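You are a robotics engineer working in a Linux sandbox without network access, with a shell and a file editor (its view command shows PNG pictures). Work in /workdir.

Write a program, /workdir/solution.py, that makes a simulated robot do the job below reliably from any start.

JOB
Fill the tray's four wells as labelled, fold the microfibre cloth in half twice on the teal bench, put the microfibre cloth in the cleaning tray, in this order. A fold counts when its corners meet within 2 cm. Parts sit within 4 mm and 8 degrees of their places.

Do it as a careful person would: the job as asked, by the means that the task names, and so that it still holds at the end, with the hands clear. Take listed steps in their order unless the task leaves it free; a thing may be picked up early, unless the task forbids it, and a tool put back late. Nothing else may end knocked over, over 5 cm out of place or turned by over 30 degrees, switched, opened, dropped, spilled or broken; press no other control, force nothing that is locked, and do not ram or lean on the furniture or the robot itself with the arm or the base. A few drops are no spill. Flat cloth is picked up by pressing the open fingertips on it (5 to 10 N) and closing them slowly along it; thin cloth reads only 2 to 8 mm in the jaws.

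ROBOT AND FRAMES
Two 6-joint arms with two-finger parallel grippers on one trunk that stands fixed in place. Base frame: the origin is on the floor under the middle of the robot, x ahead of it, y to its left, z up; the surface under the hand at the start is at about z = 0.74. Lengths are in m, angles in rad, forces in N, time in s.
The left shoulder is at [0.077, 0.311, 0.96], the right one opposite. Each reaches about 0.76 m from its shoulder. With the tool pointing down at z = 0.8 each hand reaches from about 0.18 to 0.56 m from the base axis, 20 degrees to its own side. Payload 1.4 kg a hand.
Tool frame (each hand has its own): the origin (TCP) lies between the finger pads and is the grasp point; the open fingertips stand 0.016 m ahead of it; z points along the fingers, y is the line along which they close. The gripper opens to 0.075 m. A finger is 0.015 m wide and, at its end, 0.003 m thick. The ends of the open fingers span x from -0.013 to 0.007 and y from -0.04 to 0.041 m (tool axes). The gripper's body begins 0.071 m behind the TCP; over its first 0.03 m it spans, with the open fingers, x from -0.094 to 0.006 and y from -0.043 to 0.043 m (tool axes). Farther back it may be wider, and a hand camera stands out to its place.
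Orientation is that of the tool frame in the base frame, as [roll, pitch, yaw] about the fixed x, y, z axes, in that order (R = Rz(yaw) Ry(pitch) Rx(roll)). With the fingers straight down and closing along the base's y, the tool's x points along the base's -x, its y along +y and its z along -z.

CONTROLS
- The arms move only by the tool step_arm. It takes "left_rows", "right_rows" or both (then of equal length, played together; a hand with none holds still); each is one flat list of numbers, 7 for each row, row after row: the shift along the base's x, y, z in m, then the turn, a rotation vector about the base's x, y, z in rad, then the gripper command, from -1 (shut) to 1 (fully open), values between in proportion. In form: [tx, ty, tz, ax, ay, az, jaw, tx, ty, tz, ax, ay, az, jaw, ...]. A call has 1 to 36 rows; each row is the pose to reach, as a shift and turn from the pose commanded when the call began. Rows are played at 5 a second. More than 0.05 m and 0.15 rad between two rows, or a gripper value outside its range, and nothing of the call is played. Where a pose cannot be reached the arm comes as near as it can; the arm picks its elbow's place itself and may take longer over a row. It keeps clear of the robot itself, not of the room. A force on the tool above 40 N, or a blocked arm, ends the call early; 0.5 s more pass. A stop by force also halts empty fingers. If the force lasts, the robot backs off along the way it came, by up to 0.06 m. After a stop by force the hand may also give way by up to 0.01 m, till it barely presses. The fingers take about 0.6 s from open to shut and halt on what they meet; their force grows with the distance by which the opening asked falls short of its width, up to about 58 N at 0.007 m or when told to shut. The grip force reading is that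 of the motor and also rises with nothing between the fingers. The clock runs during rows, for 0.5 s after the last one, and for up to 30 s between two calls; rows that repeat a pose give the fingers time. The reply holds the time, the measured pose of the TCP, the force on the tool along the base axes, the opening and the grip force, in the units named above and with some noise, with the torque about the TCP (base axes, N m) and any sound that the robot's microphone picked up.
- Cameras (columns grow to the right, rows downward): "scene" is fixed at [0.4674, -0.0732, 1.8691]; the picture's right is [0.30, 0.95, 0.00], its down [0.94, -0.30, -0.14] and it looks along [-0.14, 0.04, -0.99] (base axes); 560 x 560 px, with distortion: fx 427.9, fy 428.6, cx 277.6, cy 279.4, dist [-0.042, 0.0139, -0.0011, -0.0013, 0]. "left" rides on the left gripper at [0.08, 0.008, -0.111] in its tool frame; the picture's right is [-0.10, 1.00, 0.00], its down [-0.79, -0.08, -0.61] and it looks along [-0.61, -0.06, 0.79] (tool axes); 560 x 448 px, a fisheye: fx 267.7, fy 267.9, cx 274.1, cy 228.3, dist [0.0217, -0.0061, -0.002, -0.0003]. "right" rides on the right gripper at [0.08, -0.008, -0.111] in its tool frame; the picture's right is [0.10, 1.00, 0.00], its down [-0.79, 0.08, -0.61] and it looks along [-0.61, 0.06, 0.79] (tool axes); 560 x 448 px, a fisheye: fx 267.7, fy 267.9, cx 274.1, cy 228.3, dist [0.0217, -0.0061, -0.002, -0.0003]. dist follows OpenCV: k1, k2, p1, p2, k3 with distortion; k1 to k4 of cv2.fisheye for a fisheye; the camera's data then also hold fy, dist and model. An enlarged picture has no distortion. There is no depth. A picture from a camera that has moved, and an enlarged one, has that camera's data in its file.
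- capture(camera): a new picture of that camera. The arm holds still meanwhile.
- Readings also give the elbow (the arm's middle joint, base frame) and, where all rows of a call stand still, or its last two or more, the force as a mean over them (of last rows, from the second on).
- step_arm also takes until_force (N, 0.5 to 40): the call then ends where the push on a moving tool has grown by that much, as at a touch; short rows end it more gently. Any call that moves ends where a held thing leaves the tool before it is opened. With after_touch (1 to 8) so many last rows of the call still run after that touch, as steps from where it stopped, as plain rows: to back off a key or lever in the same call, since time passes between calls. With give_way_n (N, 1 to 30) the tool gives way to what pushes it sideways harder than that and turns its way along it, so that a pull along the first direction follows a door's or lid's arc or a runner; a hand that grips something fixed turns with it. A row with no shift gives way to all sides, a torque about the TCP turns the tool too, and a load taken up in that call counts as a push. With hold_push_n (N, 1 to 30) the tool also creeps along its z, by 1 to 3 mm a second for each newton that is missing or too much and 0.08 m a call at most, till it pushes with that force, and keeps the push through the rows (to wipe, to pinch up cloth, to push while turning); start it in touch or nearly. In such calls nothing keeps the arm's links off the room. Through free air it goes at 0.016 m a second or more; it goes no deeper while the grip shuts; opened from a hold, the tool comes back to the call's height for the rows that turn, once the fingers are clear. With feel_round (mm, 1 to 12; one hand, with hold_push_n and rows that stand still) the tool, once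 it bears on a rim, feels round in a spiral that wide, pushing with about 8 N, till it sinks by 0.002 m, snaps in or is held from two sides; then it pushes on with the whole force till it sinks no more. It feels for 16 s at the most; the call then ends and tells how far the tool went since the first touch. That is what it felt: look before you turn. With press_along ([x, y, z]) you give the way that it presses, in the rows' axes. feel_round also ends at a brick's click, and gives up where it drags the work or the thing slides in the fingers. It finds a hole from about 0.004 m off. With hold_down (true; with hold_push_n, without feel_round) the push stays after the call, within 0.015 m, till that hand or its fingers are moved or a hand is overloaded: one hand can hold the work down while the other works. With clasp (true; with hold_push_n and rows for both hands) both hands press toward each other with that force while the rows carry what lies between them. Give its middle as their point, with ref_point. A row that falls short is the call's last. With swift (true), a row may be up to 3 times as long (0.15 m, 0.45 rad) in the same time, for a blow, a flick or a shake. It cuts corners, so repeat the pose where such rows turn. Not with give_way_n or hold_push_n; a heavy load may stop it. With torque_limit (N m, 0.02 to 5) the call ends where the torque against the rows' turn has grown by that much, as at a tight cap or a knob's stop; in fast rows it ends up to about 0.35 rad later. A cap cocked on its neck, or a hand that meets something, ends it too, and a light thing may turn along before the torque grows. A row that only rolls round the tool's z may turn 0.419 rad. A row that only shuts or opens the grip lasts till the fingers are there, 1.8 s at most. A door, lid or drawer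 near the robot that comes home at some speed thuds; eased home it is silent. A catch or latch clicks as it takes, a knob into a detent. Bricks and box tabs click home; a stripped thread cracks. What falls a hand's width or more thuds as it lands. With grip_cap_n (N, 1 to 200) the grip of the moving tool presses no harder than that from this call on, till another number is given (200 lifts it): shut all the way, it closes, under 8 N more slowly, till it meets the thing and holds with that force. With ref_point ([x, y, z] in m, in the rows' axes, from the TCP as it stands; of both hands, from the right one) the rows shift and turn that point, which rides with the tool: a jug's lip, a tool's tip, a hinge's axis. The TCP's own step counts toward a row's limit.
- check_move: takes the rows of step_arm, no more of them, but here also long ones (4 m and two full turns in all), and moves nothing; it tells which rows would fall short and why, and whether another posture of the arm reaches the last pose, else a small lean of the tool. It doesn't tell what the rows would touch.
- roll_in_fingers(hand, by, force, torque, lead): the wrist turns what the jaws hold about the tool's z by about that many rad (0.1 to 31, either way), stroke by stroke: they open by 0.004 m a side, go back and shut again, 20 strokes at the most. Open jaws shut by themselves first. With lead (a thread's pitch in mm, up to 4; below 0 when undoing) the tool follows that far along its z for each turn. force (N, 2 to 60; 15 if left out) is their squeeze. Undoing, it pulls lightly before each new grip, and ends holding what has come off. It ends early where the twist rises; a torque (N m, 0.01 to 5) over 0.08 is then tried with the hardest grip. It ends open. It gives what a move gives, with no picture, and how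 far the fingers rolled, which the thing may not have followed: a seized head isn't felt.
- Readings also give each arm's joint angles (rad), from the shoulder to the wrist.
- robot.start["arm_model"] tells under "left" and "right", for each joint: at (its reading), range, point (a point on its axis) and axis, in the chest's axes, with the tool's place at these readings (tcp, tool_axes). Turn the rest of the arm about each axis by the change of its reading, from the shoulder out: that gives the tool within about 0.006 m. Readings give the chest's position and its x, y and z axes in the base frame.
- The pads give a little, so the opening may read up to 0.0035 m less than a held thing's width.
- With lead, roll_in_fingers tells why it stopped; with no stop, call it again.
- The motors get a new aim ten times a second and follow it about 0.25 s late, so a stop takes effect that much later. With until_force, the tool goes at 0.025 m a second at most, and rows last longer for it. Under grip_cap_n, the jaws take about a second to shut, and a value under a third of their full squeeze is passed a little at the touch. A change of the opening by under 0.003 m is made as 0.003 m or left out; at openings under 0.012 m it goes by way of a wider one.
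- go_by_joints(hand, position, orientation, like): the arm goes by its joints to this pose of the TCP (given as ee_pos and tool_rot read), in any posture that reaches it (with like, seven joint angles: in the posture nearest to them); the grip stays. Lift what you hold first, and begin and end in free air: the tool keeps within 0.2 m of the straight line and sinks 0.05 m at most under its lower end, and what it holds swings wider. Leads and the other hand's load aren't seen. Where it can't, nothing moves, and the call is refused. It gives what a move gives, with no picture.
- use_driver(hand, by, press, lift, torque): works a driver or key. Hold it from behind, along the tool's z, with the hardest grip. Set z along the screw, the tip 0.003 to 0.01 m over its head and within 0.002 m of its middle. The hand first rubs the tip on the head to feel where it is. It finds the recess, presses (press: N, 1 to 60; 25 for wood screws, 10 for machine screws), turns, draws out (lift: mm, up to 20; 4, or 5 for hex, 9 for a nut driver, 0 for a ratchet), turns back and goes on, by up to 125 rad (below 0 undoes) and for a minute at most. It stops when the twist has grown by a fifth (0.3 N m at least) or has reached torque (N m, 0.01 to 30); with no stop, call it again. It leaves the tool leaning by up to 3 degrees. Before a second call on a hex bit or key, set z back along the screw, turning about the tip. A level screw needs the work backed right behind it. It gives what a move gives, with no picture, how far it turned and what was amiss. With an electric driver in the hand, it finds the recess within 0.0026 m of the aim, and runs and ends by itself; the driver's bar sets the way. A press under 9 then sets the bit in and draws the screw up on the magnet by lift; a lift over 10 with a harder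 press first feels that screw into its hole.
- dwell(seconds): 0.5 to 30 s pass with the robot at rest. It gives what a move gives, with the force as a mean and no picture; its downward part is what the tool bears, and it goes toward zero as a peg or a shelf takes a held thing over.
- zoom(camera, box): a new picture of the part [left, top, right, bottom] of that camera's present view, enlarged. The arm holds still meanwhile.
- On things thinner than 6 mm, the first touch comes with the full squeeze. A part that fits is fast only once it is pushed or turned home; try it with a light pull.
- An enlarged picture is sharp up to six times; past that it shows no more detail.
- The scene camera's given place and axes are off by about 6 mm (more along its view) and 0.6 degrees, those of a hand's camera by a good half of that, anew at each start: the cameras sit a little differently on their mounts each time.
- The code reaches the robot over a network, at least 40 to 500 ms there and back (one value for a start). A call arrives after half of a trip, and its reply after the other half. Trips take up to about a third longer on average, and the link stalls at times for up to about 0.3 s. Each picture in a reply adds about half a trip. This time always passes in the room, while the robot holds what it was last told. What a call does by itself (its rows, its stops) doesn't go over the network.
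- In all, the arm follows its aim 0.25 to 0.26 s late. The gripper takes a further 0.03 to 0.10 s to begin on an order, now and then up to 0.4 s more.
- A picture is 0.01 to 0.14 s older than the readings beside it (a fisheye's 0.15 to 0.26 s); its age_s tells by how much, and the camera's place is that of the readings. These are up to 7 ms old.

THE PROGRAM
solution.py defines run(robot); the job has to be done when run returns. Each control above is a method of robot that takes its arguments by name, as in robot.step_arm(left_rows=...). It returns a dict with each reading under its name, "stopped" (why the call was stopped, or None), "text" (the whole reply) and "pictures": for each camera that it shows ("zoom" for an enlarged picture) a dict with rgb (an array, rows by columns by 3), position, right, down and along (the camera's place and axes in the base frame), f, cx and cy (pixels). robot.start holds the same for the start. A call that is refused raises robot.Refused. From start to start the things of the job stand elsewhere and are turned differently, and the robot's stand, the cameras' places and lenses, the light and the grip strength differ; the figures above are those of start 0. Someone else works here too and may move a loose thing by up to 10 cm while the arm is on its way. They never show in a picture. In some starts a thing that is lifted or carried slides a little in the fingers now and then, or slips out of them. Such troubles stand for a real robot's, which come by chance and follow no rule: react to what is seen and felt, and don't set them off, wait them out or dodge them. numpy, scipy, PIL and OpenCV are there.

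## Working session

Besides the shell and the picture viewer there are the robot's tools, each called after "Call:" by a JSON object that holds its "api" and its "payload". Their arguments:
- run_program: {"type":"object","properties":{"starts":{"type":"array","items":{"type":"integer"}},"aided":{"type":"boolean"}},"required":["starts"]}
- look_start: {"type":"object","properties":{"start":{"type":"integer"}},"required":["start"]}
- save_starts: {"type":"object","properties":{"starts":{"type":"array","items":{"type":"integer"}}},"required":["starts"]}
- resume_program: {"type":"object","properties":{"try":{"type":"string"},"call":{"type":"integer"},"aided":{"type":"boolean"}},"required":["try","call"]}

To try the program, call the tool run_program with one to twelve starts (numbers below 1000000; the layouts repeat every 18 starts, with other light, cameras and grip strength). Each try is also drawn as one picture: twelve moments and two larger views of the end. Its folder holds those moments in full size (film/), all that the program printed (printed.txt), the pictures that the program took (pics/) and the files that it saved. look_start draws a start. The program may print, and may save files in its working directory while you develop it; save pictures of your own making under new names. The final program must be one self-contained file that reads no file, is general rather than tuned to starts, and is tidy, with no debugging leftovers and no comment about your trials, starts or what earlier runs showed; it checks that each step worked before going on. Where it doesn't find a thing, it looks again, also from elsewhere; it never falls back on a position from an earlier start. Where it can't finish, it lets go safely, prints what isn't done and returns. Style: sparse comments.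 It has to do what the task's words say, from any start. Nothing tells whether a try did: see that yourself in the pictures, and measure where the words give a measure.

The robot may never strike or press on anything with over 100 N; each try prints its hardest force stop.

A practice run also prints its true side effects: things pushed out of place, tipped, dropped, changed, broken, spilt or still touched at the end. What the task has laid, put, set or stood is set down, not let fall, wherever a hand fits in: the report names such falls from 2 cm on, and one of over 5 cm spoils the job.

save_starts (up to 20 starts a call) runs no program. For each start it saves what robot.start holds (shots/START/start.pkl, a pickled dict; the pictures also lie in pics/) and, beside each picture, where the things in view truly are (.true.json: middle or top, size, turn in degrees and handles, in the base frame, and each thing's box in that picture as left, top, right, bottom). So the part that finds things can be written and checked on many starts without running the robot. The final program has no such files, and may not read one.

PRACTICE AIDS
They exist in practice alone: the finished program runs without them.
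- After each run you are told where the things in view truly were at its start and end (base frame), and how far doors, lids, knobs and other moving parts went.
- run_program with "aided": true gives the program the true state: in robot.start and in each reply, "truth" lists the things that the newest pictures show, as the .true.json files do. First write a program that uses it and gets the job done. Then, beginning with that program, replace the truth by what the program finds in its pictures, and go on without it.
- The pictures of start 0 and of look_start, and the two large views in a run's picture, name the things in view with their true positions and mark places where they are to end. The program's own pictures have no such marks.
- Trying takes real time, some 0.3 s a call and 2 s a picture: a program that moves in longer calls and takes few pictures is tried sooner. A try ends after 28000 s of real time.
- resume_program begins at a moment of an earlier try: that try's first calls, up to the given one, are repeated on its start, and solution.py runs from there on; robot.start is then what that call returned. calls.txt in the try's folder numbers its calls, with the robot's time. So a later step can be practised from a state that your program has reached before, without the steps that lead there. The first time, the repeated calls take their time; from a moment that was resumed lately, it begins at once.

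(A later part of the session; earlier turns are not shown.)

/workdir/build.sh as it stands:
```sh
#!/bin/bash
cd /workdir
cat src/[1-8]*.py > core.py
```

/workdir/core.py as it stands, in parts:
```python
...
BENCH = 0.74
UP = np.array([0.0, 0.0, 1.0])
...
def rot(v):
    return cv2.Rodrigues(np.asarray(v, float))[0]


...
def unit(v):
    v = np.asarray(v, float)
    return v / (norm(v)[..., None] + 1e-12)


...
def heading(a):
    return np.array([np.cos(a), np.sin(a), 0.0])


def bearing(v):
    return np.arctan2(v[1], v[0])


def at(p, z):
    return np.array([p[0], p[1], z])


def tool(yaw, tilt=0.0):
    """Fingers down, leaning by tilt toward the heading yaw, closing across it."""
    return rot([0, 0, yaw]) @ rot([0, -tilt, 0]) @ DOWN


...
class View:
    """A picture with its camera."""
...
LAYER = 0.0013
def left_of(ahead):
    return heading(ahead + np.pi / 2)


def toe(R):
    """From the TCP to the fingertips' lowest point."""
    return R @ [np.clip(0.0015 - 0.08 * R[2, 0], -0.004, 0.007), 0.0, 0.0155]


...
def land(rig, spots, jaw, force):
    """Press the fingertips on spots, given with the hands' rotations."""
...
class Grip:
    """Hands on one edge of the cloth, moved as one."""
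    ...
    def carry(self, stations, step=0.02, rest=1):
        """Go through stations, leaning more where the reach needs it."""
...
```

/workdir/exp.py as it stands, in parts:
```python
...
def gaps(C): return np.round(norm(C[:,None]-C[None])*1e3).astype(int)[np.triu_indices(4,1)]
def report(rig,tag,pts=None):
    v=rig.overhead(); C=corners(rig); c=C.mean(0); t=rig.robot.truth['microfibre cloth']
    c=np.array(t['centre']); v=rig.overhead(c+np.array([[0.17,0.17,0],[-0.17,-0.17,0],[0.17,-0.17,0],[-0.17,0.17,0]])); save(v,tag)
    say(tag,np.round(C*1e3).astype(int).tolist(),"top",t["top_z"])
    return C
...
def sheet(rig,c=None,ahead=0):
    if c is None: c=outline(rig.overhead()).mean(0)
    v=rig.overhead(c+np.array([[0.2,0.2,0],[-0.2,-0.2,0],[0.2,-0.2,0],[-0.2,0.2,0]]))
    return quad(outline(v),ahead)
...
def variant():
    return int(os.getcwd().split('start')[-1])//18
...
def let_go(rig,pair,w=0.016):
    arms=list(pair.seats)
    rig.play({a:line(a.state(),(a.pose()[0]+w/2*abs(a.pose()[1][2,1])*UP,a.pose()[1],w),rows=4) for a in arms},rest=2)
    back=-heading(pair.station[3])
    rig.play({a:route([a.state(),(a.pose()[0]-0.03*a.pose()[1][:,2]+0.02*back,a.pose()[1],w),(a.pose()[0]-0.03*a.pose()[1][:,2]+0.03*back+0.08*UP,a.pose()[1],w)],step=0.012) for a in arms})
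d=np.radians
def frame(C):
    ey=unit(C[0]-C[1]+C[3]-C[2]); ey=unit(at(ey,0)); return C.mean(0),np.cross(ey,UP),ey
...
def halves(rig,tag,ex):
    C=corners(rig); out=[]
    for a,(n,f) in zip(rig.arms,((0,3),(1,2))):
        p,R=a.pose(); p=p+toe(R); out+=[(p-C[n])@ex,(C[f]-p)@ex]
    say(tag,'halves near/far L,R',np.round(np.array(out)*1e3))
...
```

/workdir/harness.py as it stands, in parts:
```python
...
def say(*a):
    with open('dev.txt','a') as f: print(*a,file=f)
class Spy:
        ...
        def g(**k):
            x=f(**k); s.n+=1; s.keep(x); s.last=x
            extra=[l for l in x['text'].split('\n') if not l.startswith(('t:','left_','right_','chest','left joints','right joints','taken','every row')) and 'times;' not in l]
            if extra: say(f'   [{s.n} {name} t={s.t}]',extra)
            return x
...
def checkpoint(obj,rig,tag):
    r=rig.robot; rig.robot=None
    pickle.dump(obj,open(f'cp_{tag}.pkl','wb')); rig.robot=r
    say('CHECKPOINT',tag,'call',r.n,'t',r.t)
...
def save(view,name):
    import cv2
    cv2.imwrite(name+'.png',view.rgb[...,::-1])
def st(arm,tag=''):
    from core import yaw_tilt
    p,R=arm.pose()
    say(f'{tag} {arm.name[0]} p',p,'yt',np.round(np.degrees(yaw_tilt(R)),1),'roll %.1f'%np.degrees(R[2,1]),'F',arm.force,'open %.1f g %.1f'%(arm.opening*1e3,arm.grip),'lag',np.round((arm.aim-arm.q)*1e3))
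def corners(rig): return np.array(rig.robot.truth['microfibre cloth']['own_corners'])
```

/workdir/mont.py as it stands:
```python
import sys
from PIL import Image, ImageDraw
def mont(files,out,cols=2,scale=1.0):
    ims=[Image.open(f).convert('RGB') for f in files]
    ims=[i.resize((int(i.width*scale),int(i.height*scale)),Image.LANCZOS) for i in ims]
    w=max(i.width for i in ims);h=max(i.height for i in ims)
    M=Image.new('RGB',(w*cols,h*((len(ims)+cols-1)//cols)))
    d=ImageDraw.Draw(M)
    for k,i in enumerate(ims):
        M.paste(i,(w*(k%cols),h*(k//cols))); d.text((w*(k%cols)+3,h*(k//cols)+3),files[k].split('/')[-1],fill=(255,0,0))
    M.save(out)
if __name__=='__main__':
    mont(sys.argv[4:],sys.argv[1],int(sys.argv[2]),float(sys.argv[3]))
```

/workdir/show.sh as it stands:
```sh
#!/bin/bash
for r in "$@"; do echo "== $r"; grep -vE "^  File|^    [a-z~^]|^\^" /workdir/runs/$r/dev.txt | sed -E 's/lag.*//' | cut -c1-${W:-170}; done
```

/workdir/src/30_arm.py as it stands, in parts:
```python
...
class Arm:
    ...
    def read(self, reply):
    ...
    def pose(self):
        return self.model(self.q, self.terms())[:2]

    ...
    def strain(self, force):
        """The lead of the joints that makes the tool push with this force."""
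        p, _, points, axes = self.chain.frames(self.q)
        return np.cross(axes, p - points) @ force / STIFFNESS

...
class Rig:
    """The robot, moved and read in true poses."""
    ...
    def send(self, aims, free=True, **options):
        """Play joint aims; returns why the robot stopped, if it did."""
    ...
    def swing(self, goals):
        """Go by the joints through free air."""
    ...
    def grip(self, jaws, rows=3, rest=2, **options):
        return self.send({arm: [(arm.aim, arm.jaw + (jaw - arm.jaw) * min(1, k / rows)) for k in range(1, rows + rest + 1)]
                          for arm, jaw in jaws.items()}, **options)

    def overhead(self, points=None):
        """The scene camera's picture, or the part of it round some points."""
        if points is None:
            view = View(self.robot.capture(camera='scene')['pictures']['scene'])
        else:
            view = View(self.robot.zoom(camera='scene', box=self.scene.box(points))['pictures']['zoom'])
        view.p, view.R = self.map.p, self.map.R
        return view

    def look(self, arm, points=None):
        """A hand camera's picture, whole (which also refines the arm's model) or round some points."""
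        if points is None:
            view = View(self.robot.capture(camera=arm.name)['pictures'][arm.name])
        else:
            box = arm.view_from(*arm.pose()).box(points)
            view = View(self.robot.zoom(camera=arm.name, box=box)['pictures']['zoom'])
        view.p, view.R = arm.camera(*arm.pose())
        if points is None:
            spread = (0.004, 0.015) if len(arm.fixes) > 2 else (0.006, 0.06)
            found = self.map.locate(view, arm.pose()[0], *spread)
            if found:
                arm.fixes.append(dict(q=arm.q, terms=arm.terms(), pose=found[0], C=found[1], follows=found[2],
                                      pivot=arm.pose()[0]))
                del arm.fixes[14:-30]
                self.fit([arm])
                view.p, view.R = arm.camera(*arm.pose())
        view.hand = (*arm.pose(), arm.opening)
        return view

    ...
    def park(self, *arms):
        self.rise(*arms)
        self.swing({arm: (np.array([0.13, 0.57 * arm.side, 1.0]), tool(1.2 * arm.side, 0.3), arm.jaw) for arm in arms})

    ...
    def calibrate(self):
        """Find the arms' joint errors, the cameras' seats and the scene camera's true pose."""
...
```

Call:
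{"api": "run_program", "payload": {"starts": [62,80,98,11,29,47], "aided": true}}

```text
start 62: the program ran to its end; ended at 194 s after 93 calls; force stops 0; side effects: none; picture: runs/028_start62/film.png
truly, at the start (base frame, m): air blower middle [0.382, 0.44, 0.792], turned 157.0 degrees; screen cleaner middle [0.41, 0.37, 0.794], turned 46.0 degrees; dust brush middle [0.308, 0.456, 0.781], turned 148.0 degrees; swab tube middle [0.241, 0.297, 0.779], turned -90.0 degrees; microfibre cloth middle [0.428, 0.105, 0.742], its own corners [[0.246, 0.233, 0.741], [0.296, -0.075, 0.741], [0.61, -0.02, 0.741], [0.558, 0.281, 0.741]], 99% lying open; teal bench top [0.498, -0.225, 0.74], turned -90.0 degrees; tray top [0.313, -0.215, 0.744], turned -90.0 degrees; cleaning tray middle [0.35, -0.215, 0.754], turned -90.0 degrees
truly, at the end (base frame, m): air blower middle [0.382, 0.44, 0.792], turned 157.0 degrees; screen cleaner middle [0.41, 0.37, 0.794], turned 46.0 degrees; dust brush middle [0.308, 0.456, 0.781], turned 148.0 degrees; swab tube middle [0.241, 0.297, 0.779], turned -90.0 degrees; microfibre cloth middle [0.419, 0.059, 0.745], its own corners [[0.494, 0.134, 0.741], [0.502, 0.125, 0.741], [0.501, 0.128, 0.742], [0.477, 0.13, 0.741]], 24% lying open; teal bench top [0.498, -0.225, 0.74], turned -90.0 degrees; tray top [0.313, -0.215, 0.744], turned -90.0 degrees; bridge bar middle [0.214, -0.615, 0.745], turned -90.0 degrees; thumb nut middle [0.27, -0.615, 0.747], turned 0.0 degrees; white phone middle [0.283, -0.49, 0.745], turned -90.0 degrees; thumb nut middle [0.328, -0.615, 0.747], turned 0.0 degrees; pressure plate middle [0.283, -0.74, 0.748], turned -90.0 degrees; green pad middle [0.423, -0.45, 0.744], turned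 0.0 degrees; red pad middle [0.423, -0.78, 0.744], turned 0.0 degrees

start 80: the program ran to its end; ended at 175 s after 94 calls; force stops 0; side effects: none; picture: runs/028_start80/film.png
truly, at the start (base frame, m): air blower middle [0.382, 0.44, 0.792], turned 157.0 degrees; screen cleaner middle [0.41, 0.37, 0.794], turned 46.0 degrees; dust brush middle [0.308, 0.456, 0.781], turned 148.0 degrees; swab tube middle [0.241, 0.297, 0.779], turned -90.0 degrees; microfibre cloth middle [0.428, 0.105, 0.742], its own corners [[0.246, 0.233, 0.741], [0.296, -0.075, 0.741], [0.61, -0.02, 0.741], [0.558, 0.281, 0.741]], 99% lying open; teal bench top [0.498, -0.225, 0.74], turned -90.0 degrees; tray top [0.313, -0.215, 0.744], turned -90.0 degrees; cleaning tray middle [0.35, -0.215, 0.754], turned -90.0 degrees
truly, at the end (base frame, m): air blower middle [0.382, 0.44, 0.792], turned 157.0 degrees; screen cleaner middle [0.41, 0.37, 0.794], turned 46.0 degrees; dust brush middle [0.308, 0.456, 0.781], turned 148.0 degrees; swab tube middle [0.241, 0.297, 0.779], turned -90.0 degrees; microfibre cloth middle [0.421, 0.058, 0.746], its own corners [[0.499, 0.129, 0.743], [0.505, 0.126, 0.744], [0.503, 0.127, 0.746], [0.491, 0.12, 0.741]], 23% lying open; teal bench top [0.498, -0.225, 0.74], turned -90.0 degrees; tray top [0.313, -0.215, 0.744], turned -90.0 degrees; bridge bar middle [0.214, -0.615, 0.745], turned -90.0 degrees; thumb nut middle [0.27, -0.615, 0.747], turned 0.0 degrees; white phone middle [0.283, -0.49, 0.745], turned -90.0 degrees; thumb nut middle [0.328, -0.615, 0.747], turned 0.0 degrees; pressure plate middle [0.283, -0.74, 0.748], turned -90.0 degrees; green pad middle [0.423, -0.45, 0.744], turned 0.0 degrees;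 red pad middle [0.423, -0.78, 0.744], turned 0.0 degrees

start 98: the program ran to its end; ended at 173 s after 93 calls; force stops 0; side effects: none; picture: runs/028_start98/film.png
truly, at the start (base frame, m): air blower middle [0.382, 0.44, 0.792], turned 157.0 degrees; screen cleaner middle [0.41, 0.37, 0.794], turned 46.0 degrees; dust brush middle [0.308, 0.456, 0.781], turned 148.0 degrees; swab tube middle [0.241, 0.297, 0.779], turned -90.0 degrees; microfibre cloth middle [0.428, 0.105, 0.742], its own corners [[0.246, 0.233, 0.741], [0.296, -0.075, 0.741], [0.61, -0.02, 0.741], [0.558, 0.281, 0.741]], 99% lying open; teal bench top [0.498, -0.225, 0.74], turned -90.0 degrees; tray top [0.313, -0.215, 0.744], turned -90.0 degrees; cleaning tray middle [0.35, -0.215, 0.754], turned -90.0 degrees
truly, at the end (base frame, m): air blower middle [0.382, 0.44, 0.792], turned 157.0 degrees; screen cleaner middle [0.41, 0.37, 0.794], turned 46.0 degrees; dust brush middle [0.308, 0.456, 0.781], turned 148.0 degrees; swab tube middle [0.241, 0.297, 0.779], turned -90.0 degrees; microfibre cloth middle [0.386, 0.032, 0.747], its own corners [[0.47, 0.103, 0.743], [0.471, 0.094, 0.744], [0.469, 0.096, 0.745], [0.46, 0.094, 0.741]], 24% lying open; teal bench top [0.498, -0.225, 0.74], turned -90.0 degrees; tray top [0.313, -0.215, 0.744], turned -90.0 degrees; bridge bar middle [0.214, -0.615, 0.745], turned -90.0 degrees; thumb nut middle [0.27, -0.615, 0.747], turned 0.0 degrees; white phone middle [0.283, -0.49, 0.745], turned -90.0 degrees; thumb nut middle [0.328, -0.615, 0.747], turned 0.0 degrees; pressure plate middle [0.283, -0.74, 0.748], turned -90.0 degrees; green pad middle [0.423, -0.45, 0.744], turned 0.0 degrees; red pad middle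 [0.423, -0.78, 0.744], turned 0.0 degrees

start 11: the program ran to its end; ended at 150 s after 93 calls; force stops 0; side effects: none; picture: runs/028_start11/film.png
truly, at the start (base frame, m): air blower middle [0.444, 0.444, 0.792], turned -100.0 degrees; screen cleaner middle [0.265, 0.491, 0.794], turned -112.0 degrees; dust brush middle [0.248, 0.429, 0.781], turned -83.0 degrees; swab tube middle [0.235, 0.329, 0.779], turned -120.0 degrees; microfibre cloth middle [0.398, 0.103, 0.742], its own corners [[0.239, 0.259, 0.741], [0.239, -0.054, 0.741], [0.558, -0.049, 0.741], [0.554, 0.256, 0.741]], 96% lying open; teal bench top [0.498, -0.225, 0.74], turned -90.0 degrees; tray top [0.313, -0.215, 0.744], turned -90.0 degrees; cleaning tray middle [0.35, -0.215, 0.754], turned -90.0 degrees
truly, at the end (base frame, m): air blower middle [0.444, 0.444, 0.792], turned -100.0 degrees; screen cleaner middle [0.265, 0.491, 0.794], turned -112.0 degrees; dust brush middle [0.248, 0.429, 0.781], turned -83.0 degrees; swab tube middle [0.235, 0.329, 0.779], turned -120.0 degrees; microfibre cloth middle [0.42, 0.058, 0.748], its own corners [[0.493, 0.133, 0.741], [0.503, 0.126, 0.741], [0.5, 0.128, 0.742], [0.461, 0.144, 0.741]], 24% lying open; teal bench top [0.498, -0.225, 0.74], turned -90.0 degrees; tray top [0.313, -0.215, 0.744], turned -90.0 degrees; bridge bar middle [0.214, -0.615, 0.745], turned -90.0 degrees; thumb nut middle [0.27, -0.615, 0.747], turned 0.0 degrees; white phone middle [0.283, -0.49, 0.745], turned -90.0 degrees; thumb nut middle [0.328, -0.615, 0.747], turned 0.0 degrees; pressure plate middle [0.283, -0.74, 0.748], turned -90.0 degrees; green pad middle [0.423, -0.45, 0.744], turned 0.0 degrees; red pad middle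 [0.423, -0.78, 0.744], turned 0.0 degrees

start 29: the program ran to its end; ended at 157 s after 94 calls; force stops 0; side effects: none; picture: runs/028_start29/film.png
truly, at the start (base frame, m): air blower middle [0.444, 0.444, 0.792], turned -100.0 degrees; screen cleaner middle [0.265, 0.491, 0.794], turned -112.0 degrees; dust brush middle [0.248, 0.429, 0.781], turned -83.0 degrees; swab tube middle [0.235, 0.329, 0.779], turned -120.0 degrees; microfibre cloth middle [0.398, 0.103, 0.742], its own corners [[0.239, 0.259, 0.741], [0.239, -0.054, 0.741], [0.558, -0.049, 0.741], [0.554, 0.256, 0.741]], 96% lying open; teal bench top [0.498, -0.225, 0.74], turned -90.0 degrees; tray top [0.313, -0.215, 0.744], turned -90.0 degrees; cleaning tray middle [0.35, -0.215, 0.754], turned -90.0 degrees
truly, at the end (base frame, m): air blower middle [0.444, 0.444, 0.792], turned -100.0 degrees; screen cleaner middle [0.265, 0.491, 0.794], turned -112.0 degrees; dust brush middle [0.248, 0.429, 0.781], turned -83.0 degrees; swab tube middle [0.235, 0.329, 0.779], turned -120.0 degrees; microfibre cloth middle [0.426, 0.095, 0.751], its own corners [[0.483, 0.179, 0.741], [0.487, 0.176, 0.744], [0.465, 0.201, 0.741], [0.465, 0.145, 0.741]], 26% lying open; teal bench top [0.498, -0.225, 0.74], turned -90.0 degrees; tray top [0.313, -0.215, 0.744], turned -90.0 degrees; bridge bar middle [0.214, -0.615, 0.745], turned -90.0 degrees; thumb nut middle [0.27, -0.615, 0.747], turned 0.0 degrees; white phone middle [0.283, -0.49, 0.745], turned -90.0 degrees; thumb nut middle [0.328, -0.615, 0.747], turned 0.0 degrees; pressure plate middle [0.283, -0.74, 0.748], turned -90.0 degrees; green pad middle [0.423, -0.45, 0.744], turned 0.0 degrees; red pad middle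 [0.423, -0.78, 0.744], turned 0.0 degrees

start 47: the program ran to its end; ended at 180 s after 95 calls; force stops 0; side effects: none; picture: runs/028_start47/film.png
truly, at the start (base frame, m): air blower middle [0.444, 0.444, 0.792], turned -100.0 degrees; screen cleaner middle [0.265, 0.491, 0.794], turned -112.0 degrees; dust brush middle [0.248, 0.429, 0.781], turned -83.0 degrees; swab tube middle [0.235, 0.329, 0.779], turned -120.0 degrees; microfibre cloth middle [0.398, 0.103, 0.742], its own corners [[0.239, 0.259, 0.741], [0.239, -0.054, 0.741], [0.558, -0.049, 0.741], [0.554, 0.256, 0.741]], 96% lying open; teal bench top [0.498, -0.225, 0.74], turned -90.0 degrees; tray top [0.313, -0.215, 0.744], turned -90.0 degrees; cleaning tray middle [0.35, -0.215, 0.754], turned -90.0 degrees
truly, at the end (base frame, m): air blower middle [0.444, 0.444, 0.792], turned -100.0 degrees; screen cleaner middle [0.265, 0.491, 0.794], turned -112.0 degrees; dust brush middle [0.248, 0.429, 0.781], turned -83.0 degrees; swab tube middle [0.235, 0.329, 0.779], turned -120.0 degrees; microfibre cloth middle [0.424, 0.062, 0.748], its own corners [[0.516, 0.113, 0.742], [0.501, 0.134, 0.742], [0.5, 0.137, 0.743], [0.491, 0.132, 0.741]], 24% lying open; teal bench top [0.498, -0.225, 0.74], turned -90.0 degrees; tray top [0.313, -0.215, 0.744], turned -90.0 degrees; bridge bar middle [0.214, -0.615, 0.745], turned -90.0 degrees; thumb nut middle [0.27, -0.615, 0.747], turned 0.0 degrees; white phone middle [0.283, -0.49, 0.745], turned -90.0 degrees; thumb nut middle [0.328, -0.615, 0.747], turned 0.0 degrees; pressure plate middle [0.283, -0.74, 0.748], turned -90.0 degrees; green pad middle [0.423, -0.45, 0.744], turned 0.0 degrees; red pad middle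 [0.423, -0.78, 0.744], turned 0.0 degrees
```

```bash
cd /workdir; for s in 62 80 98 11 29 47; do echo == $s; grep -E "^(gathered|FOLD|width|sp|sg|su|   \[|core)" runs/028_start$s/dev.txt | sed -E 's/lag.*//' | cut -c1-150; done; python mont.py tmp/m.png 6 0.42 $(for t in fe sgl sgr se; do for s in 62 80 98 11 29 47; do echo runs/028_start$s/$t.png; done; done)
```

```text
== 62
gathered halves near/far L,R [126. 122. 125. 125.]
FOLD1 near-far L [ 1.  2. -2.] R [ 0.  0. -2.]
width 0.14217199482735451
sp [[392, 231, 741], [616, 5, 741], [616, 6, 743], [393, 229, 743]] top 0.756
   [73 step_arm t=151.0] ['stopped in row 11 (right hand): the held thing left the tool; the commanded pose is now the measured one']
sg [[412, 214, 741], [596, 31, 741], [596, 33, 742], [420, 209, 742]] top 0.773
su [[504, 121, 749], [499, 116, 747], [508, 107, 749], [490, 134, 760]] top 0.914
FOLD2 [12  9 17  3 25 24] [[8.0, -9.0, 0.0], [7.0, -6.0, 1.0], [-17.0, -4.0, 0.0]]
== 80
gathered halves near/far L,R [124. 123. 126. 124.]
FOLD1 near-far L [ 1.  2. -2.] R [ 0.  0. -2.]
width 0.14126892914298694
sp [[394, 232, 741], [617, 4, 741], [617, 4, 743], [395, 230, 743]] top 0.755
sg [[426, 217, 741], [600, 33, 741], [601, 34, 743], [430, 214, 743]] top 0.775
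su [[508, 136, 760], [518, 120, 756], [523, 116, 758], [504, 135, 764]] top 0.92
FOLD2 [ 7  5 12  3 16 15] [[6.0, -3.0, 1.0], [4.0, -2.0, 3.0], [-8.0, -9.0, -2.0]]
== 98
gathered halves near/far L,R [126. 122. 126. 122.]
FOLD1 near-far L [ 1.  2. -2.] R [-1.  1. -2.]
width 0.14190200189669516
sp [[393, 229, 741], [614, 1, 741], [615, 2, 743], [394, 227, 743]] top 0.756
   [73 step_arm t=131.8] ['stopped in row 8 (right hand): the held thing left the tool; the commanded pose is now the measured one']
sg [[427, 216, 741], [595, 28, 741], [596, 30, 742], [431, 212, 743]] top 0.772
su [[506, 136, 767], [512, 119, 762], [517, 118, 765], [494, 129, 768]] top 0.921
FOLD2 [ 9  7 14  3 11 10] [[1.0, -9.0, 1.0], [-1.0, -7.0, 2.0], [-10.0, -9.0, -2.0]]
== 11
gathered halves near/far L,R [123. 123. 124. 125.]
   [54 step_arm t=76.7] ["left hand out of reach, approached as far as the arm can: row 9 (row 9: the arm would meet the robot's body; short by 0.009 
   [57 step_arm t=78.2] ["left hand out of reach, approached as far as the arm can: row 1 (row 1: the arm would meet the robot's body; short by 0.014 
   [58 step_arm t=79.6] ["left hand out of reach, approached as far as the arm can: row 1 (row 1: the arm would meet the robot's body; short by 0.029 
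FOLD1 near-far L [-1.  2. -2.] R [ 1.  1. -2.]
width 0.14131138636368942
sp [[392, 231, 741], [617, 7, 741], [618, 6, 743], [394, 230, 743]] top 0.756
sg [[416, 213, 741], [595, 27, 741], [595, 27, 743], [428, 207, 742]] top 0.772
su [[515, 139, 772], [518, 124, 763], [521, 120, 764], [508, 149, 785]] top 0.922
FOLD2 [12  9 34  4 46 42] [[10.0, -7.0, 0.0], [7.0, -5.0, 1.0], [-32.0, 11.0, 0.0]]
== 29
gathered halves near/far L,R [124. 125. 126.  94.]
   [55 step_arm t=82.6] ["left hand out of reach, approached as far as the arm can: row 8 (row 8: the arm would meet the robot's body; short by 0.005 
   [59 step_arm t=85.7] ["left hand out of reach, approached as far as the arm can: row 1 (row 1: the arm would meet the robot's body; short by 0.022 
FOLD1 near-far L [-5. 10. -1.] R [ 9.  9. -1.]
width 0.13289062118203057
sp [[388, 229, 741], [614, 5, 741], [613, -9, 742], [399, 225, 742]] top 0.769
sg [[412, 219, 741], [601, 28, 741], [599, 46, 743], [431, 211, 742]] top 0.774
su [[510, 158, 757], [511, 147, 752], [541, 158, 776], [486, 163, 779]] top 0.912
   [84 step_arm t=134.7] ['stopped in row 11 (right hand): the held thing left the tool; the commanded pose is now the measured one']
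FOLD2 [ 6 28 38 33 38 56] [[4.0, -3.0, 3.0], [-18.0, 22.0, 0.0], [-18.0, -34.0, 0.0]]
== 47
gathered halves near/far L,R [126. 121. 125. 122.]
   [57 step_arm t=93.0] ["left hand out of reach, approached as far as the arm can: row 2 (row 2: the arm would meet the robot's body; short by 0.015 
FOLD1 near-far L [-1.  3. -2.] R [-1.  1. -2.]
width 0.14181705406823028
sp [[386, 229, 741], [613, 6, 741], [614, 5, 743], [389, 228, 742]] top 0.767
   [73 step_arm t=132.2] ['stopped in row 7 (right hand): the held thing left the tool; the commanded pose is now the measured one']
   [74 step_arm t=139.5] ['stopped in row 5 (left hand): the held thing left the tool; the commanded pose is now the measured one']
   [75 step_arm t=141.5] ['stopped in row 3 (left hand): the held thing left the tool; the commanded pose is now the measured one']
sg [[407, 219, 741], [604, 40, 741], [605, 41, 743], [429, 219, 741]] top 0.773
su [[471, 144, 741], [523, 123, 746], [530, 121, 750], [491, 150, 750]] top 0.907
FOLD2 [26 29 31  3 10 10] [[-15.0, 21.0, 0.0], [-16.0, 24.0, 1.0], [-25.0, 19.0, -1.0]]
```

View /workdir/tmp/m.png

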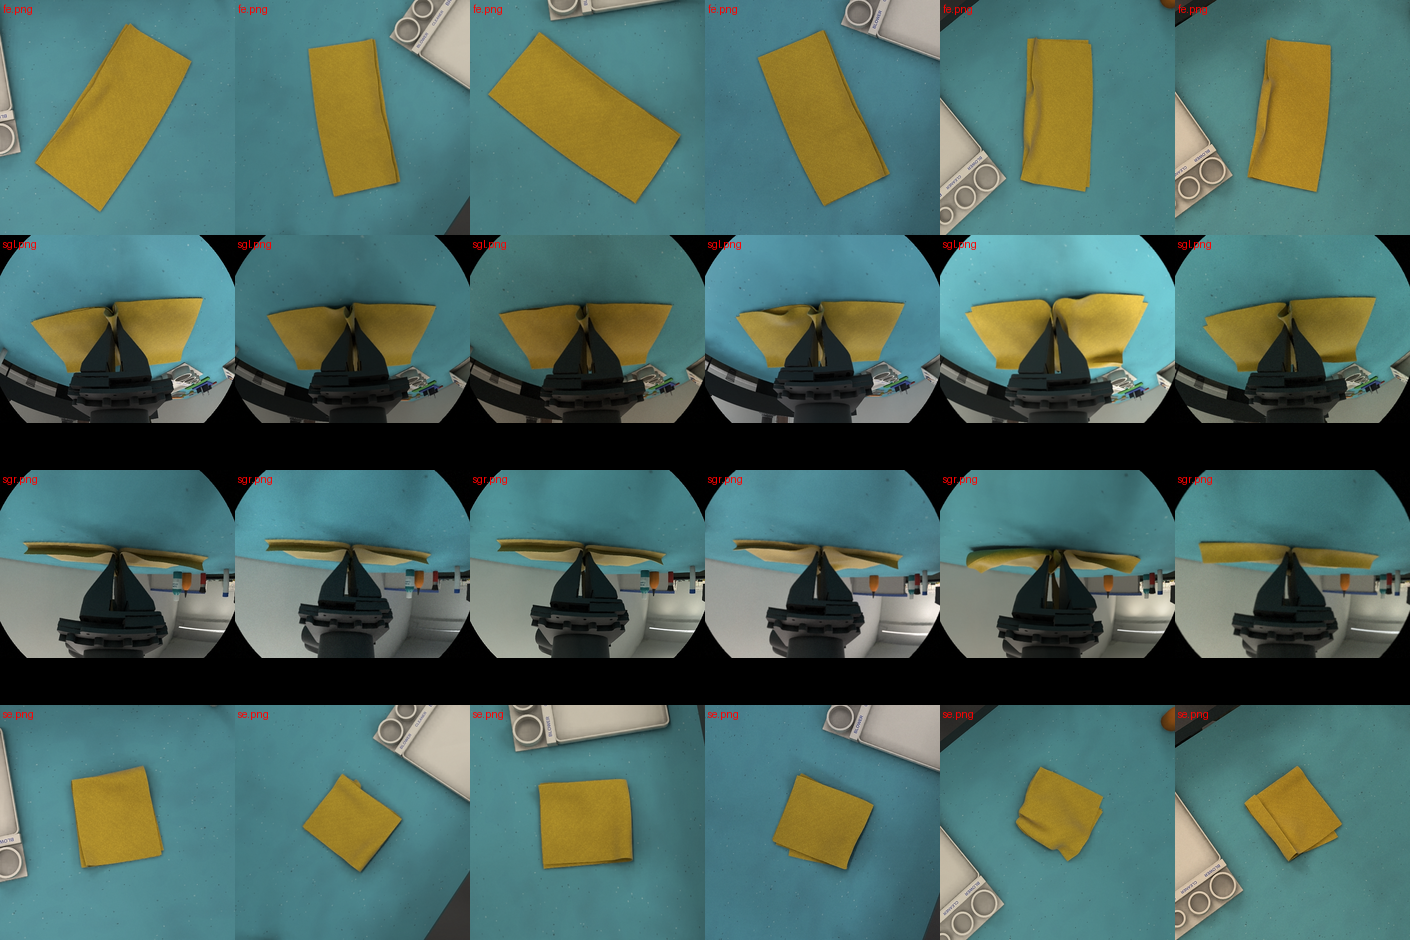

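```bash
cd /workdir; for s in 62 80 98 11 47; do echo == $s; awk '/^width/{f=1} f' runs/028_start$s/dev.txt | grep -E "^(press|shut|   off|sl|laid)" | sed -E 's/lag.*//' | cut -c1-150; done
```

```text
== 62
press l p [0.4888 0.1007 0.7595] yt [-135.6    7.4] roll -0.1 F [-0.6 -0.5 12.8] open 73.7 g 0.0 
   off [ 0.2 -0.9  0.7]
press r p [0.4136 0.0286 0.7584] yt [45.  44.4] roll -0.1 F [-1.  -5.  14.4] open 74.1 g 0.1 
   off [-1.7 -1.9 -0.1]
shut l p [0.4922 0.1034 0.7592] yt [-138.5    6.6] roll -0.1 F [-3.7  3.3 15.2] open 3.8 g 55.1 
shut r p [0.4167 0.0298 0.7577] yt [44.7 45.6] roll 0.8 F [ 0.  -3.3 12. ] open 4.6 g 54.8 
sl [[495, 134, 741], [504, 124, 741], [504, 127, 742], [478, 130, 741]] top 0.775
laid l p [0.3636 0.1068 0.7684] yt [-94.5   3.9] roll 42.0 F [1.8 2.2 3. ] open 3.8 g 54.5 
laid r p [0.3629 0.0035 0.7677] yt [88.3 57.5] roll -41.6 F [ 2.1 -1.9  4.1] open 4.6 g 55.0 
== 80
press l p [0.4893 0.1018 0.7593] yt [-135.4    7.6] roll -0.2 F [ 0.1  2.3 12.8] open 73.9 g 0.0 
   off [-0.5 -0.2  0.4]
press r p [0.4172 0.0299 0.7585] yt [45.  43.9] roll 0.5 F [-5.9 -5.6 12.8] open 74.6 g 0.4 
   off [-0.2  0.  -0.2]
shut l p [0.4974 0.1069 0.759 ] yt [-134.2    6.5] roll 0.7 F [ 1.   3.3 13.1] open 3.8 g 55.2 
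shut r p [0.4207 0.0333 0.7595] yt [45.1 45.1] roll 1.1 F [-6.6 -5.6 10. ] open 4.2 g 55.2 
sl [[498, 130, 743], [506, 127, 744], [505, 129, 745], [491, 121, 741]] top 0.777
laid l p [0.3639 0.1082 0.7688] yt [-87.3  12.3] roll 42.4 F [0.2 0.7 2.5] open 3.8 g 55.0 
laid r p [0.3622 0.0026 0.7694] yt [89.3 56.6] roll -41.0 F [ 1.2 -1.   3.5] open 4.2 g 54.9 
== 98
press l p [0.489  0.098  0.7597] yt [-135.7    7.9] roll 0.0 F [-0.5 -0.7 13.2] open 73.6 g 0.0 
   off [ 0.1 -0.4  0.8]
press r p [0.416  0.0269 0.759 ] yt [44.5 43.7] roll 0.1 F [-3.4 -7.  11.5] open 73.6 g 0.1 
   off [-0.2  0.5  0.3]
shut l p [0.4954 0.1051 0.7593] yt [-134.8    7.6] roll 0.7 F [ 0.6  0.9 12.6] open 3.8 g 54.8 
shut r p [0.416  0.0336 0.7591] yt [44.4 44.7] roll 1.2 F [-4.  -7.1 11.8] open 5.4 g 11.4 
sl [[494, 127, 741], [504, 125, 741], [502, 128, 742], [482, 111, 741]] top 0.774
laid l p [0.3644 0.1069 0.7672] yt [-87.5  13.8] roll 41.9 F [0.5 0.9 3. ] open 3.5 g 55.4 
laid r p [0.362  0.0027 0.7657] yt [88.9 55.6] roll -41.0 F [ 1.9 -2.7  3.5] open 5.1 g 11.0 
== 11
press l p [0.4877 0.1039 0.7571] yt [-134.6    8.3] roll -0.5 F [ 0.3  1.9 10.6] open 74.2 g 0.1 
   off [-2.5 -0.3 -1.8]
press r p [0.4125 0.0283 0.7552] yt [45.5 42.9] roll 0.5 F [-1.4 -2.6 10.8] open 74.2 g 0.0 
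   off [-2.5 -4.9 -3.5]
shut l p [0.4929 0.1029 0.757 ] yt [-135.6    8.3] roll 0.7 F [ 1.4  3.  11.3] open 6.1 g 10.9 
shut r p [0.4121 0.0305 0.7551] yt [45.7 43.2] roll 0.9 F [-5.1 -5.3 11.4] open 4.7 g 51.1 
sl [[492, 132, 741], [506, 124, 741], [506, 124, 743], [461, 144, 741]] top 0.773
laid l p [0.3646 0.1045 0.7656] yt [-89.5  13.7] roll 42.3 F [-1.   1.9  5. ] open 5.0 g 6.0 
laid r p [ 0.3601 -0.0043  0.7597] yt [91.6 51.8] roll -41.2 F [ 2.5 -2.3  3. ] open 4.7 g 51.1 
== 47
press l p [0.4827 0.1006 0.757 ] yt [-134.8    8.1] roll -0.1 F [ 1.8 -1.5 11.9] open 73.8 g 0.0 
   off [-0.9 -1.5 -1.9]
press r p [0.4072 0.0298 0.7541] yt [46.1 43.4] roll 0.5 F [-1.7 -1.  10. ] open 74.2 g 0.2 
   off [-5.5 -2.3 -4.6]
shut l p [0.4954 0.1117 0.7552] yt [-135.7    6.5] roll 2.9 F [ 0.7 -0.8 14.2] open 3.5 g 46.7 
shut r p [0.4162 0.0349 0.7524] yt [46.2 44.1] roll 0.8 F [-4.6 -4.3 14. ] open 4.8 g 51.5 
sl [[516, 113, 742], [504, 132, 742], [503, 136, 743], [490, 132, 741]] top 0.787
laid l p [0.3617 0.1083 0.7676] yt [-88.6  12.5] roll 43.7 F [0.3 3.  4.3] open 3.5 g 46.0 
laid r p [ 0.3627 -0.0011  0.7594] yt [90.2 53.6] roll -40.7 F [ 1.8 -3.5  3.4] open 4.5 g 51.2 
```

```bash
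cd /workdir; python - <<'EOF'
from PIL import Image
M=Image.new('RGB',(1260,660))
for k,f in enumerate(['29/fgr','11/fgr','47/fgr','29/fgl','11/fgl','47/fgl']):
    M.paste(Image.open(f'runs/028_start{f}.png').crop((130,80,410,300)).resize((420,330),Image.LANCZOS),(420*(k%3),330*(k//3)))
M.save('tmp/m.png')
EOF
grep -nE "^(press|shut|   off|fp|fg)" runs/028_start29/dev.txt | head -8 | cut -c1-190; sed -n 38,48p runs/028_start29/calls.txt | cut -c1-120
```

```text
1:press l p [0.3955 0.2389 0.7555] yt [-89.8   7.9] roll -0.2 F [-0.3 -1.4 11.1] open 73.8 g 0.1 lag [-7. 50. 24. -4.  6. -8.]
2:   off [-1.1  1.8 -2.1]
3:press r p [ 0.3975 -0.0328  0.7546] yt [90.1  7.6] roll 0.5 F [-4.9 -2.6  8.7] open 72.0 g 0.0 lag [ -9.  57.   3. -14.   7.  11.]
4:   off [-1.4 -1.3 -3. ]
5:fp [[241, 260, 741], [242, -56, 741], [558, -50, 741], [553, 257, 741]] top 0.752
6:shut l p [0.3961 0.2412 0.7556] yt [-89.7   7.2] roll -0.1 F [-1.2 -1.6 12.9] open 3.9 g 11.8 lag [-6. 49. 26. -5. -2. -8.]
7:shut r p [ 0.3998 -0.0331  0.7548] yt [89.7  7.4] roll 0.1 F [-2.3 -0.2 10.6] open 3.6 g 15.7 lag [ -8.  55.   7. -12.   1.   7.]
8:fg [[272, 262, 741], [276, -57, 741], [496, -65, 741], [521, 252, 741]] top 0.771
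38 49.6 s step_arm
39 50.6 s step_arm
40 51.7 s step_arm
41 53.7 s step_arm
42 53.8 s capture
43 53.9 s zoom
44 65.5 s step_arm
45 66.7 s step_arm
46 66.8 s capture
47 67.0 s capture
48 67.2 s capture
```

View /workdir/tmp/m.png

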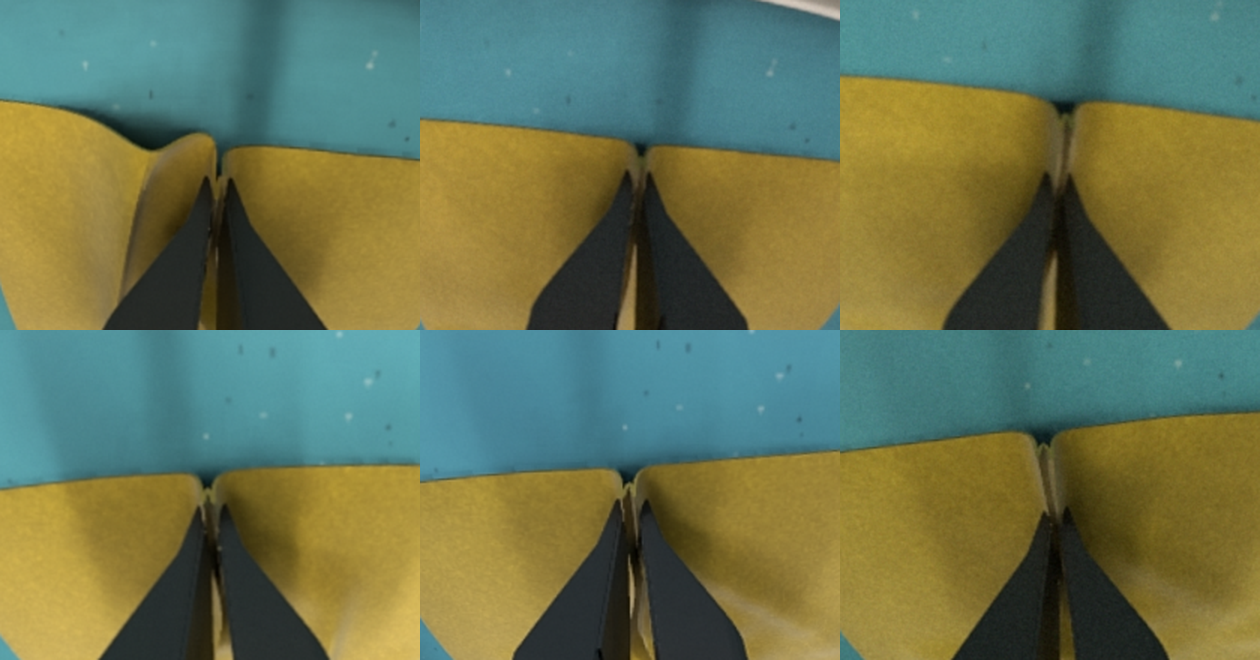

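```bash
cd /workdir; cat > solution.py <<'EOF'
import sys; sys.path.insert(0,'/workdir')
from exp import *
@guarded
def run(robot):
    r=robot.start
    def show(r): say(r['t'],*[np.array(r['right_'+k]) for k in('ee_pos','tool_rot','ft_force','wrist_torque','opening')],'L',np.array(r['left_ee_pos']),r['stopped'])
    show(r); w=0.073
    for n,k in enumerate(range(1,23,3)):
        rows=[v for j in range(k,k+3) for v in (0,0,0,0,0,0,2*max(0,w*(1-j/22))/0.075-1)]
        r=robot.step_arm(left_rows=rows,right_rows=rows); show(r)
        save(View(robot.capture(camera='right')['pictures']['right']),'h%d'%n)
EOF
```

```text
(no output)
```

Call:
{"api": "resume_program", "payload": {"try": "028_start29", "call": 43}}

```text
start 29: the program ran to its end; ended at 74 s after 16 calls; force stops 0; side effects: ct cloth is still touched; picture: runs/029_start29/film.png
truly, at the start (base frame, m): air blower middle [0.444, 0.444, 0.792], turned -100.0 degrees; screen cleaner middle [0.265, 0.491, 0.794], turned -112.0 degrees; dust brush middle [0.248, 0.429, 0.781], turned -83.0 degrees; swab tube middle [0.235, 0.329, 0.779], turned -120.0 degrees; microfibre cloth middle [0.398, 0.103, 0.742], its own corners [[0.239, 0.259, 0.741], [0.239, -0.054, 0.741], [0.558, -0.049, 0.741], [0.554, 0.256, 0.741]], 96% lying open; teal bench top [0.498, -0.225, 0.74], turned -90.0 degrees; tray top [0.313, -0.215, 0.744], turned -90.0 degrees; cleaning tray middle [0.35, -0.215, 0.754], turned -90.0 degrees
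truly, at the end (base frame, m): air blower middle [0.444, 0.444, 0.792], turned -100.0 degrees; screen cleaner middle [0.265, 0.491, 0.794], turned -112.0 degrees; dust brush middle [0.248, 0.429, 0.781], turned -83.0 degrees; swab tube middle [0.235, 0.329, 0.779], turned -120.0 degrees; microfibre cloth middle [0.398, 0.102, 0.743], its own corners [[0.271, 0.261, 0.741], [0.277, -0.058, 0.741], [0.517, -0.06, 0.741], [0.52, 0.258, 0.741]], 80% lying open; teal bench top [0.498, -0.225, 0.74], turned -90.0 degrees; tray top [0.313, -0.215, 0.744], turned -90.0 degrees; cleaning tray middle [0.35, -0.215, 0.754], turned -90.0 degrees; green pad middle [0.423, -0.45, 0.744], turned 0.0 degrees
```

```bash
cd /workdir; cat runs/029_start29/dev.txt | cut -c1-200; python - <<'EOF'
from PIL import Image
M=Image.new('RGB',(1440,460))
for k in range(8):
    M.paste(Image.open(f'runs/029_start29/h{k}.png').crop((90,70,450,300)),(360*(k%4),230*(k//4)))
M.save('tmp/m.png')
EOF
```

```text
53.9 [ 0.3932 -0.017   0.7584] [-3.06   0.176 -1.553] [-4.7 -4.   9.1] [-0.01 -0.05  0.06] 0.072 L [0.3957 0.2351 0.7586] None
56.2 [ 0.3937 -0.0164  0.7587] [-3.058  0.174 -1.553] [-3.6 -1.6  8.4] [0.01 0.11 0.07] 0.0618 L [0.3956 0.2357 0.7584] None
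58.2 [ 0.394  -0.0162  0.7587] [-3.058  0.174 -1.555] [-4.9 -3.6  9.4] [0.02 0.07 0.06] 0.0516 L [0.3956 0.2361 0.7583] None
60.2 [ 0.3945 -0.0164  0.7584] [-3.056  0.174 -1.555] [-3.4 -2.1  9.2] [-0.03  0.09  0.03] 0.0414 L [0.3955 0.2363 0.7585] None
62.2 [ 0.3947 -0.0164  0.7584] [-3.056  0.176 -1.555] [-2.4 -1.5  8.9] [-0.03  0.07  0.06] 0.0321 L [0.3955 0.2366 0.7584] None
63.8 [ 0.3948 -0.0164  0.7584] [-3.056  0.176 -1.555] [-3.3 -1.7  8.2] [-0.03  0.08  0.01] 0.021 L [0.3956 0.2368 0.7584] None
65.8 [ 0.3957 -0.0164  0.7585] [-3.053  0.174 -1.557] [-3.2 -1.9  8.1] [0.   0.12 0.07] 0.0129 L [0.3958 0.237  0.7584] None
68.0 [ 0.3958 -0.0164  0.7585] [-3.054  0.176 -1.559] [-3.9 -1.5  8.8] [-0.07 -0.03  0.01] 0.0045 L [0.3962 0.2371 0.7584] None
74.2 [ 0.396  -0.0163  0.7586] [-3.054  0.176 -1.56 ] [-2.8 -1.1  8.9] [-0.04  0.02  0.  ] 0.0033 L [0.3963 0.2371 0.7584] None
```

View /workdir/tmp/m.png

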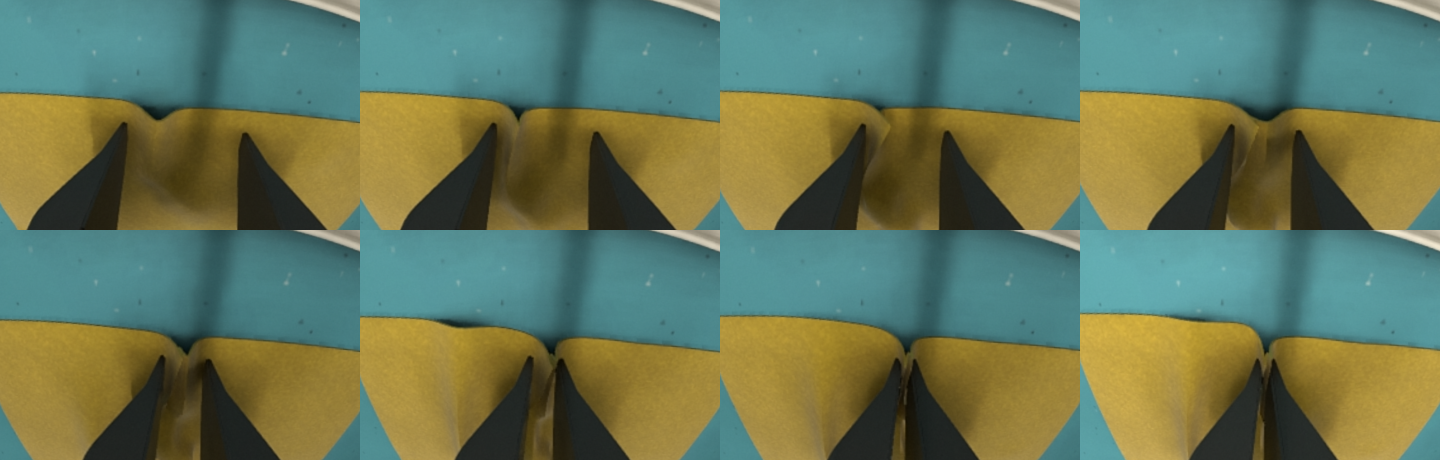

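```bash
cd /workdir; python - <<'EOF'
import re
s=open('src/30_arm.py').read()
s=s.replace('''    def look(self, arm, points=None):
        """A hand camera's picture, whole (which also refines the arm's model) or round some points."""''','''    def look(self, arm, points=None, learn=True):
        """A hand camera's picture, whole (which can also refine the arm's model) or round some points."""''').replace('''        if points is None:
            spread =''','''        if points is None and learn:
            spread =''')
open('src/30_arm.py','w').write(s)
EOF
./build.sh; cat >> exp.py <<'EOF'
def gather2(rig,aims,leads,pace=0.005):
    for _ in range(5):
        w={a:a.opening for a in aims}
        n=int(max(w[a]+leads[a] for a in aims)/pace)+3
        stop=rig.send({a:[(aim,w[a])]+[(aim,float(np.clip(w[a]+leads[a]-k*pace,0,w[a]))) for k in range(1,n)] for a,aim in aims.items()},free=False)
        if not stop: return
        leads={a:0 for a in aims}
def pair_pinch(rig,spots,ahead,tilts,w,forces,leads,tag):
    G={a:(p,tool(ahead-a.side*np.pi/2,t)) for a,p,t in zip(rig.arms,spots,tilts)}
    apart={a:(at(g[0],0.84)+0.03*a.side*left_of(ahead),g[1],w) for a,g in G.items()}
    rig.swing(apart)
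    aims=land(rig,G,w,min(forces))
    aims={a:aims[a]+a.strain(-(f-min(forces))*UP) for a,f in zip(rig.arms,forces)}
    if forces[0]!=forces[1]: rig.send({a:[(q,w)]*3 for a,q in aims.items()},free=False)
    for a in G: st(a,'press'); say('   off',np.round((a.pose()[0]+toe(a.pose()[1])-G[a][0])@rot(ahead*UP)*1e3,1))
    report(rig,tag+'p')
    gather2(rig,aims,dict(zip(rig.arms,leads))); rig.grip({a:0 for a in G},1,2,free=False)
    for a in G: st(a,'shut'); save(rig.look(a,learn=False),tag+'g'+a.name[0])
    report(rig,tag+'g')
    return Grip(rig,list(G),ahead)
def turn_lay(rig,pair,centre,th,tag,roll=0.75,hang=0.148,drag=0.025):
    m=pair.station; u=heading(th); end=centre-0.058*u
    pair.carry([np.r_[m[:3]+0.15*UP,m[3],0]],0.015); report(rig,tag+'u')
    A=np.linspace(0,np.pi/2,13); arc=[np.r_[at(end,BENCH+max(0.012,hang*np.cos(a)))+u*(hang*(1-np.sin(a))+drag*(1-a/A[-1])),th,min(roll,a)] for a in A]
    pair.carry([arc[0]+[0,0,0.005,0,0]]); report(rig,tag+'v')
    pair.carry(arc,0.012); report(rig,tag+'l')
    for a in pair.seats: st(a,'laid')
    let_go(rig,pair); rig.park(*pair.seats); return report(rig,tag+'e')
def foldA(rig,C,inset,leads,centre,th):
    c,ex,ey=frame(C)
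    pair=pair_pinch(rig,[at((C[0]+C[3])/2-inset*ey,BENCH+LAYER),at((C[1]+C[2])/2+inset*ey,BENCH+LAYER)],bearing(ex),d([8,8]),0.074,(8,8),leads,'f')
    halves(rig,'gathered',ex)
    C=turn_lay(rig,pair,centre,th,'f'); T=rot(th*UP)
    say('FOLD1 near-far L',np.round((C[0]-C[3])@T*1e3),'R',np.round((C[1]-C[2])@T*1e3))
def foldB(rig,th,centre,th2,forces,leads,insets=(0.018,0.022),tilts=(8,44),w=0.074):
    C=sheet(rig,ahead=th); ey=unit(at(C[3]-C[2],0)); ex=np.cross(ey,UP)
    far=(C[2]+C[3])/2; width=(far-(C[0]+C[1])/2)@ex; say('width',width)
    pair=pair_pinch(rig,[at(far-insets[0]*ex,BENCH+2*LAYER),at(far-(width-insets[1])*ex,BENCH+2*LAYER)],bearing(ex)-np.pi/2,d(tilts),w,forces,leads,'s')
    C=corners(rig); say('slip',np.round([(C[0]-C[3])@ey*1e3,(C[2]-C[1])@ey*1e3]))
    C=turn_lay(rig,pair,centre,th2,'s'); say('FOLD2',gaps(C),np.round((C-C[0])@rot(th2*UP)*1e3)[1:].tolist())
EOF
cat > solution.py <<'EOF'
import sys; sys.path.insert(0,'/workdir')
from exp import *
@guarded
def run(robot):
    rig=Rig(Spy(robot)); rig.calibrate(); rig.park(*rig.arms)
    v=variant()%3
    foldA(rig,sheet(rig),0.022,(0,0.015),np.array([0.47,0.09,BENCH]),d(46))
    checkpoint(rig,rig,'f1')
    forces,leads=[((9,9),(0,0)),((2,9),(0.015,0)),((6,9),(0.035,0))][v]
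    foldB(rig,d(46),np.array([0.43,0.06,BENCH]),0.0,forces,leads)
    checkpoint(rig,rig,'f2')
EOF
```

```text
(no output)
```

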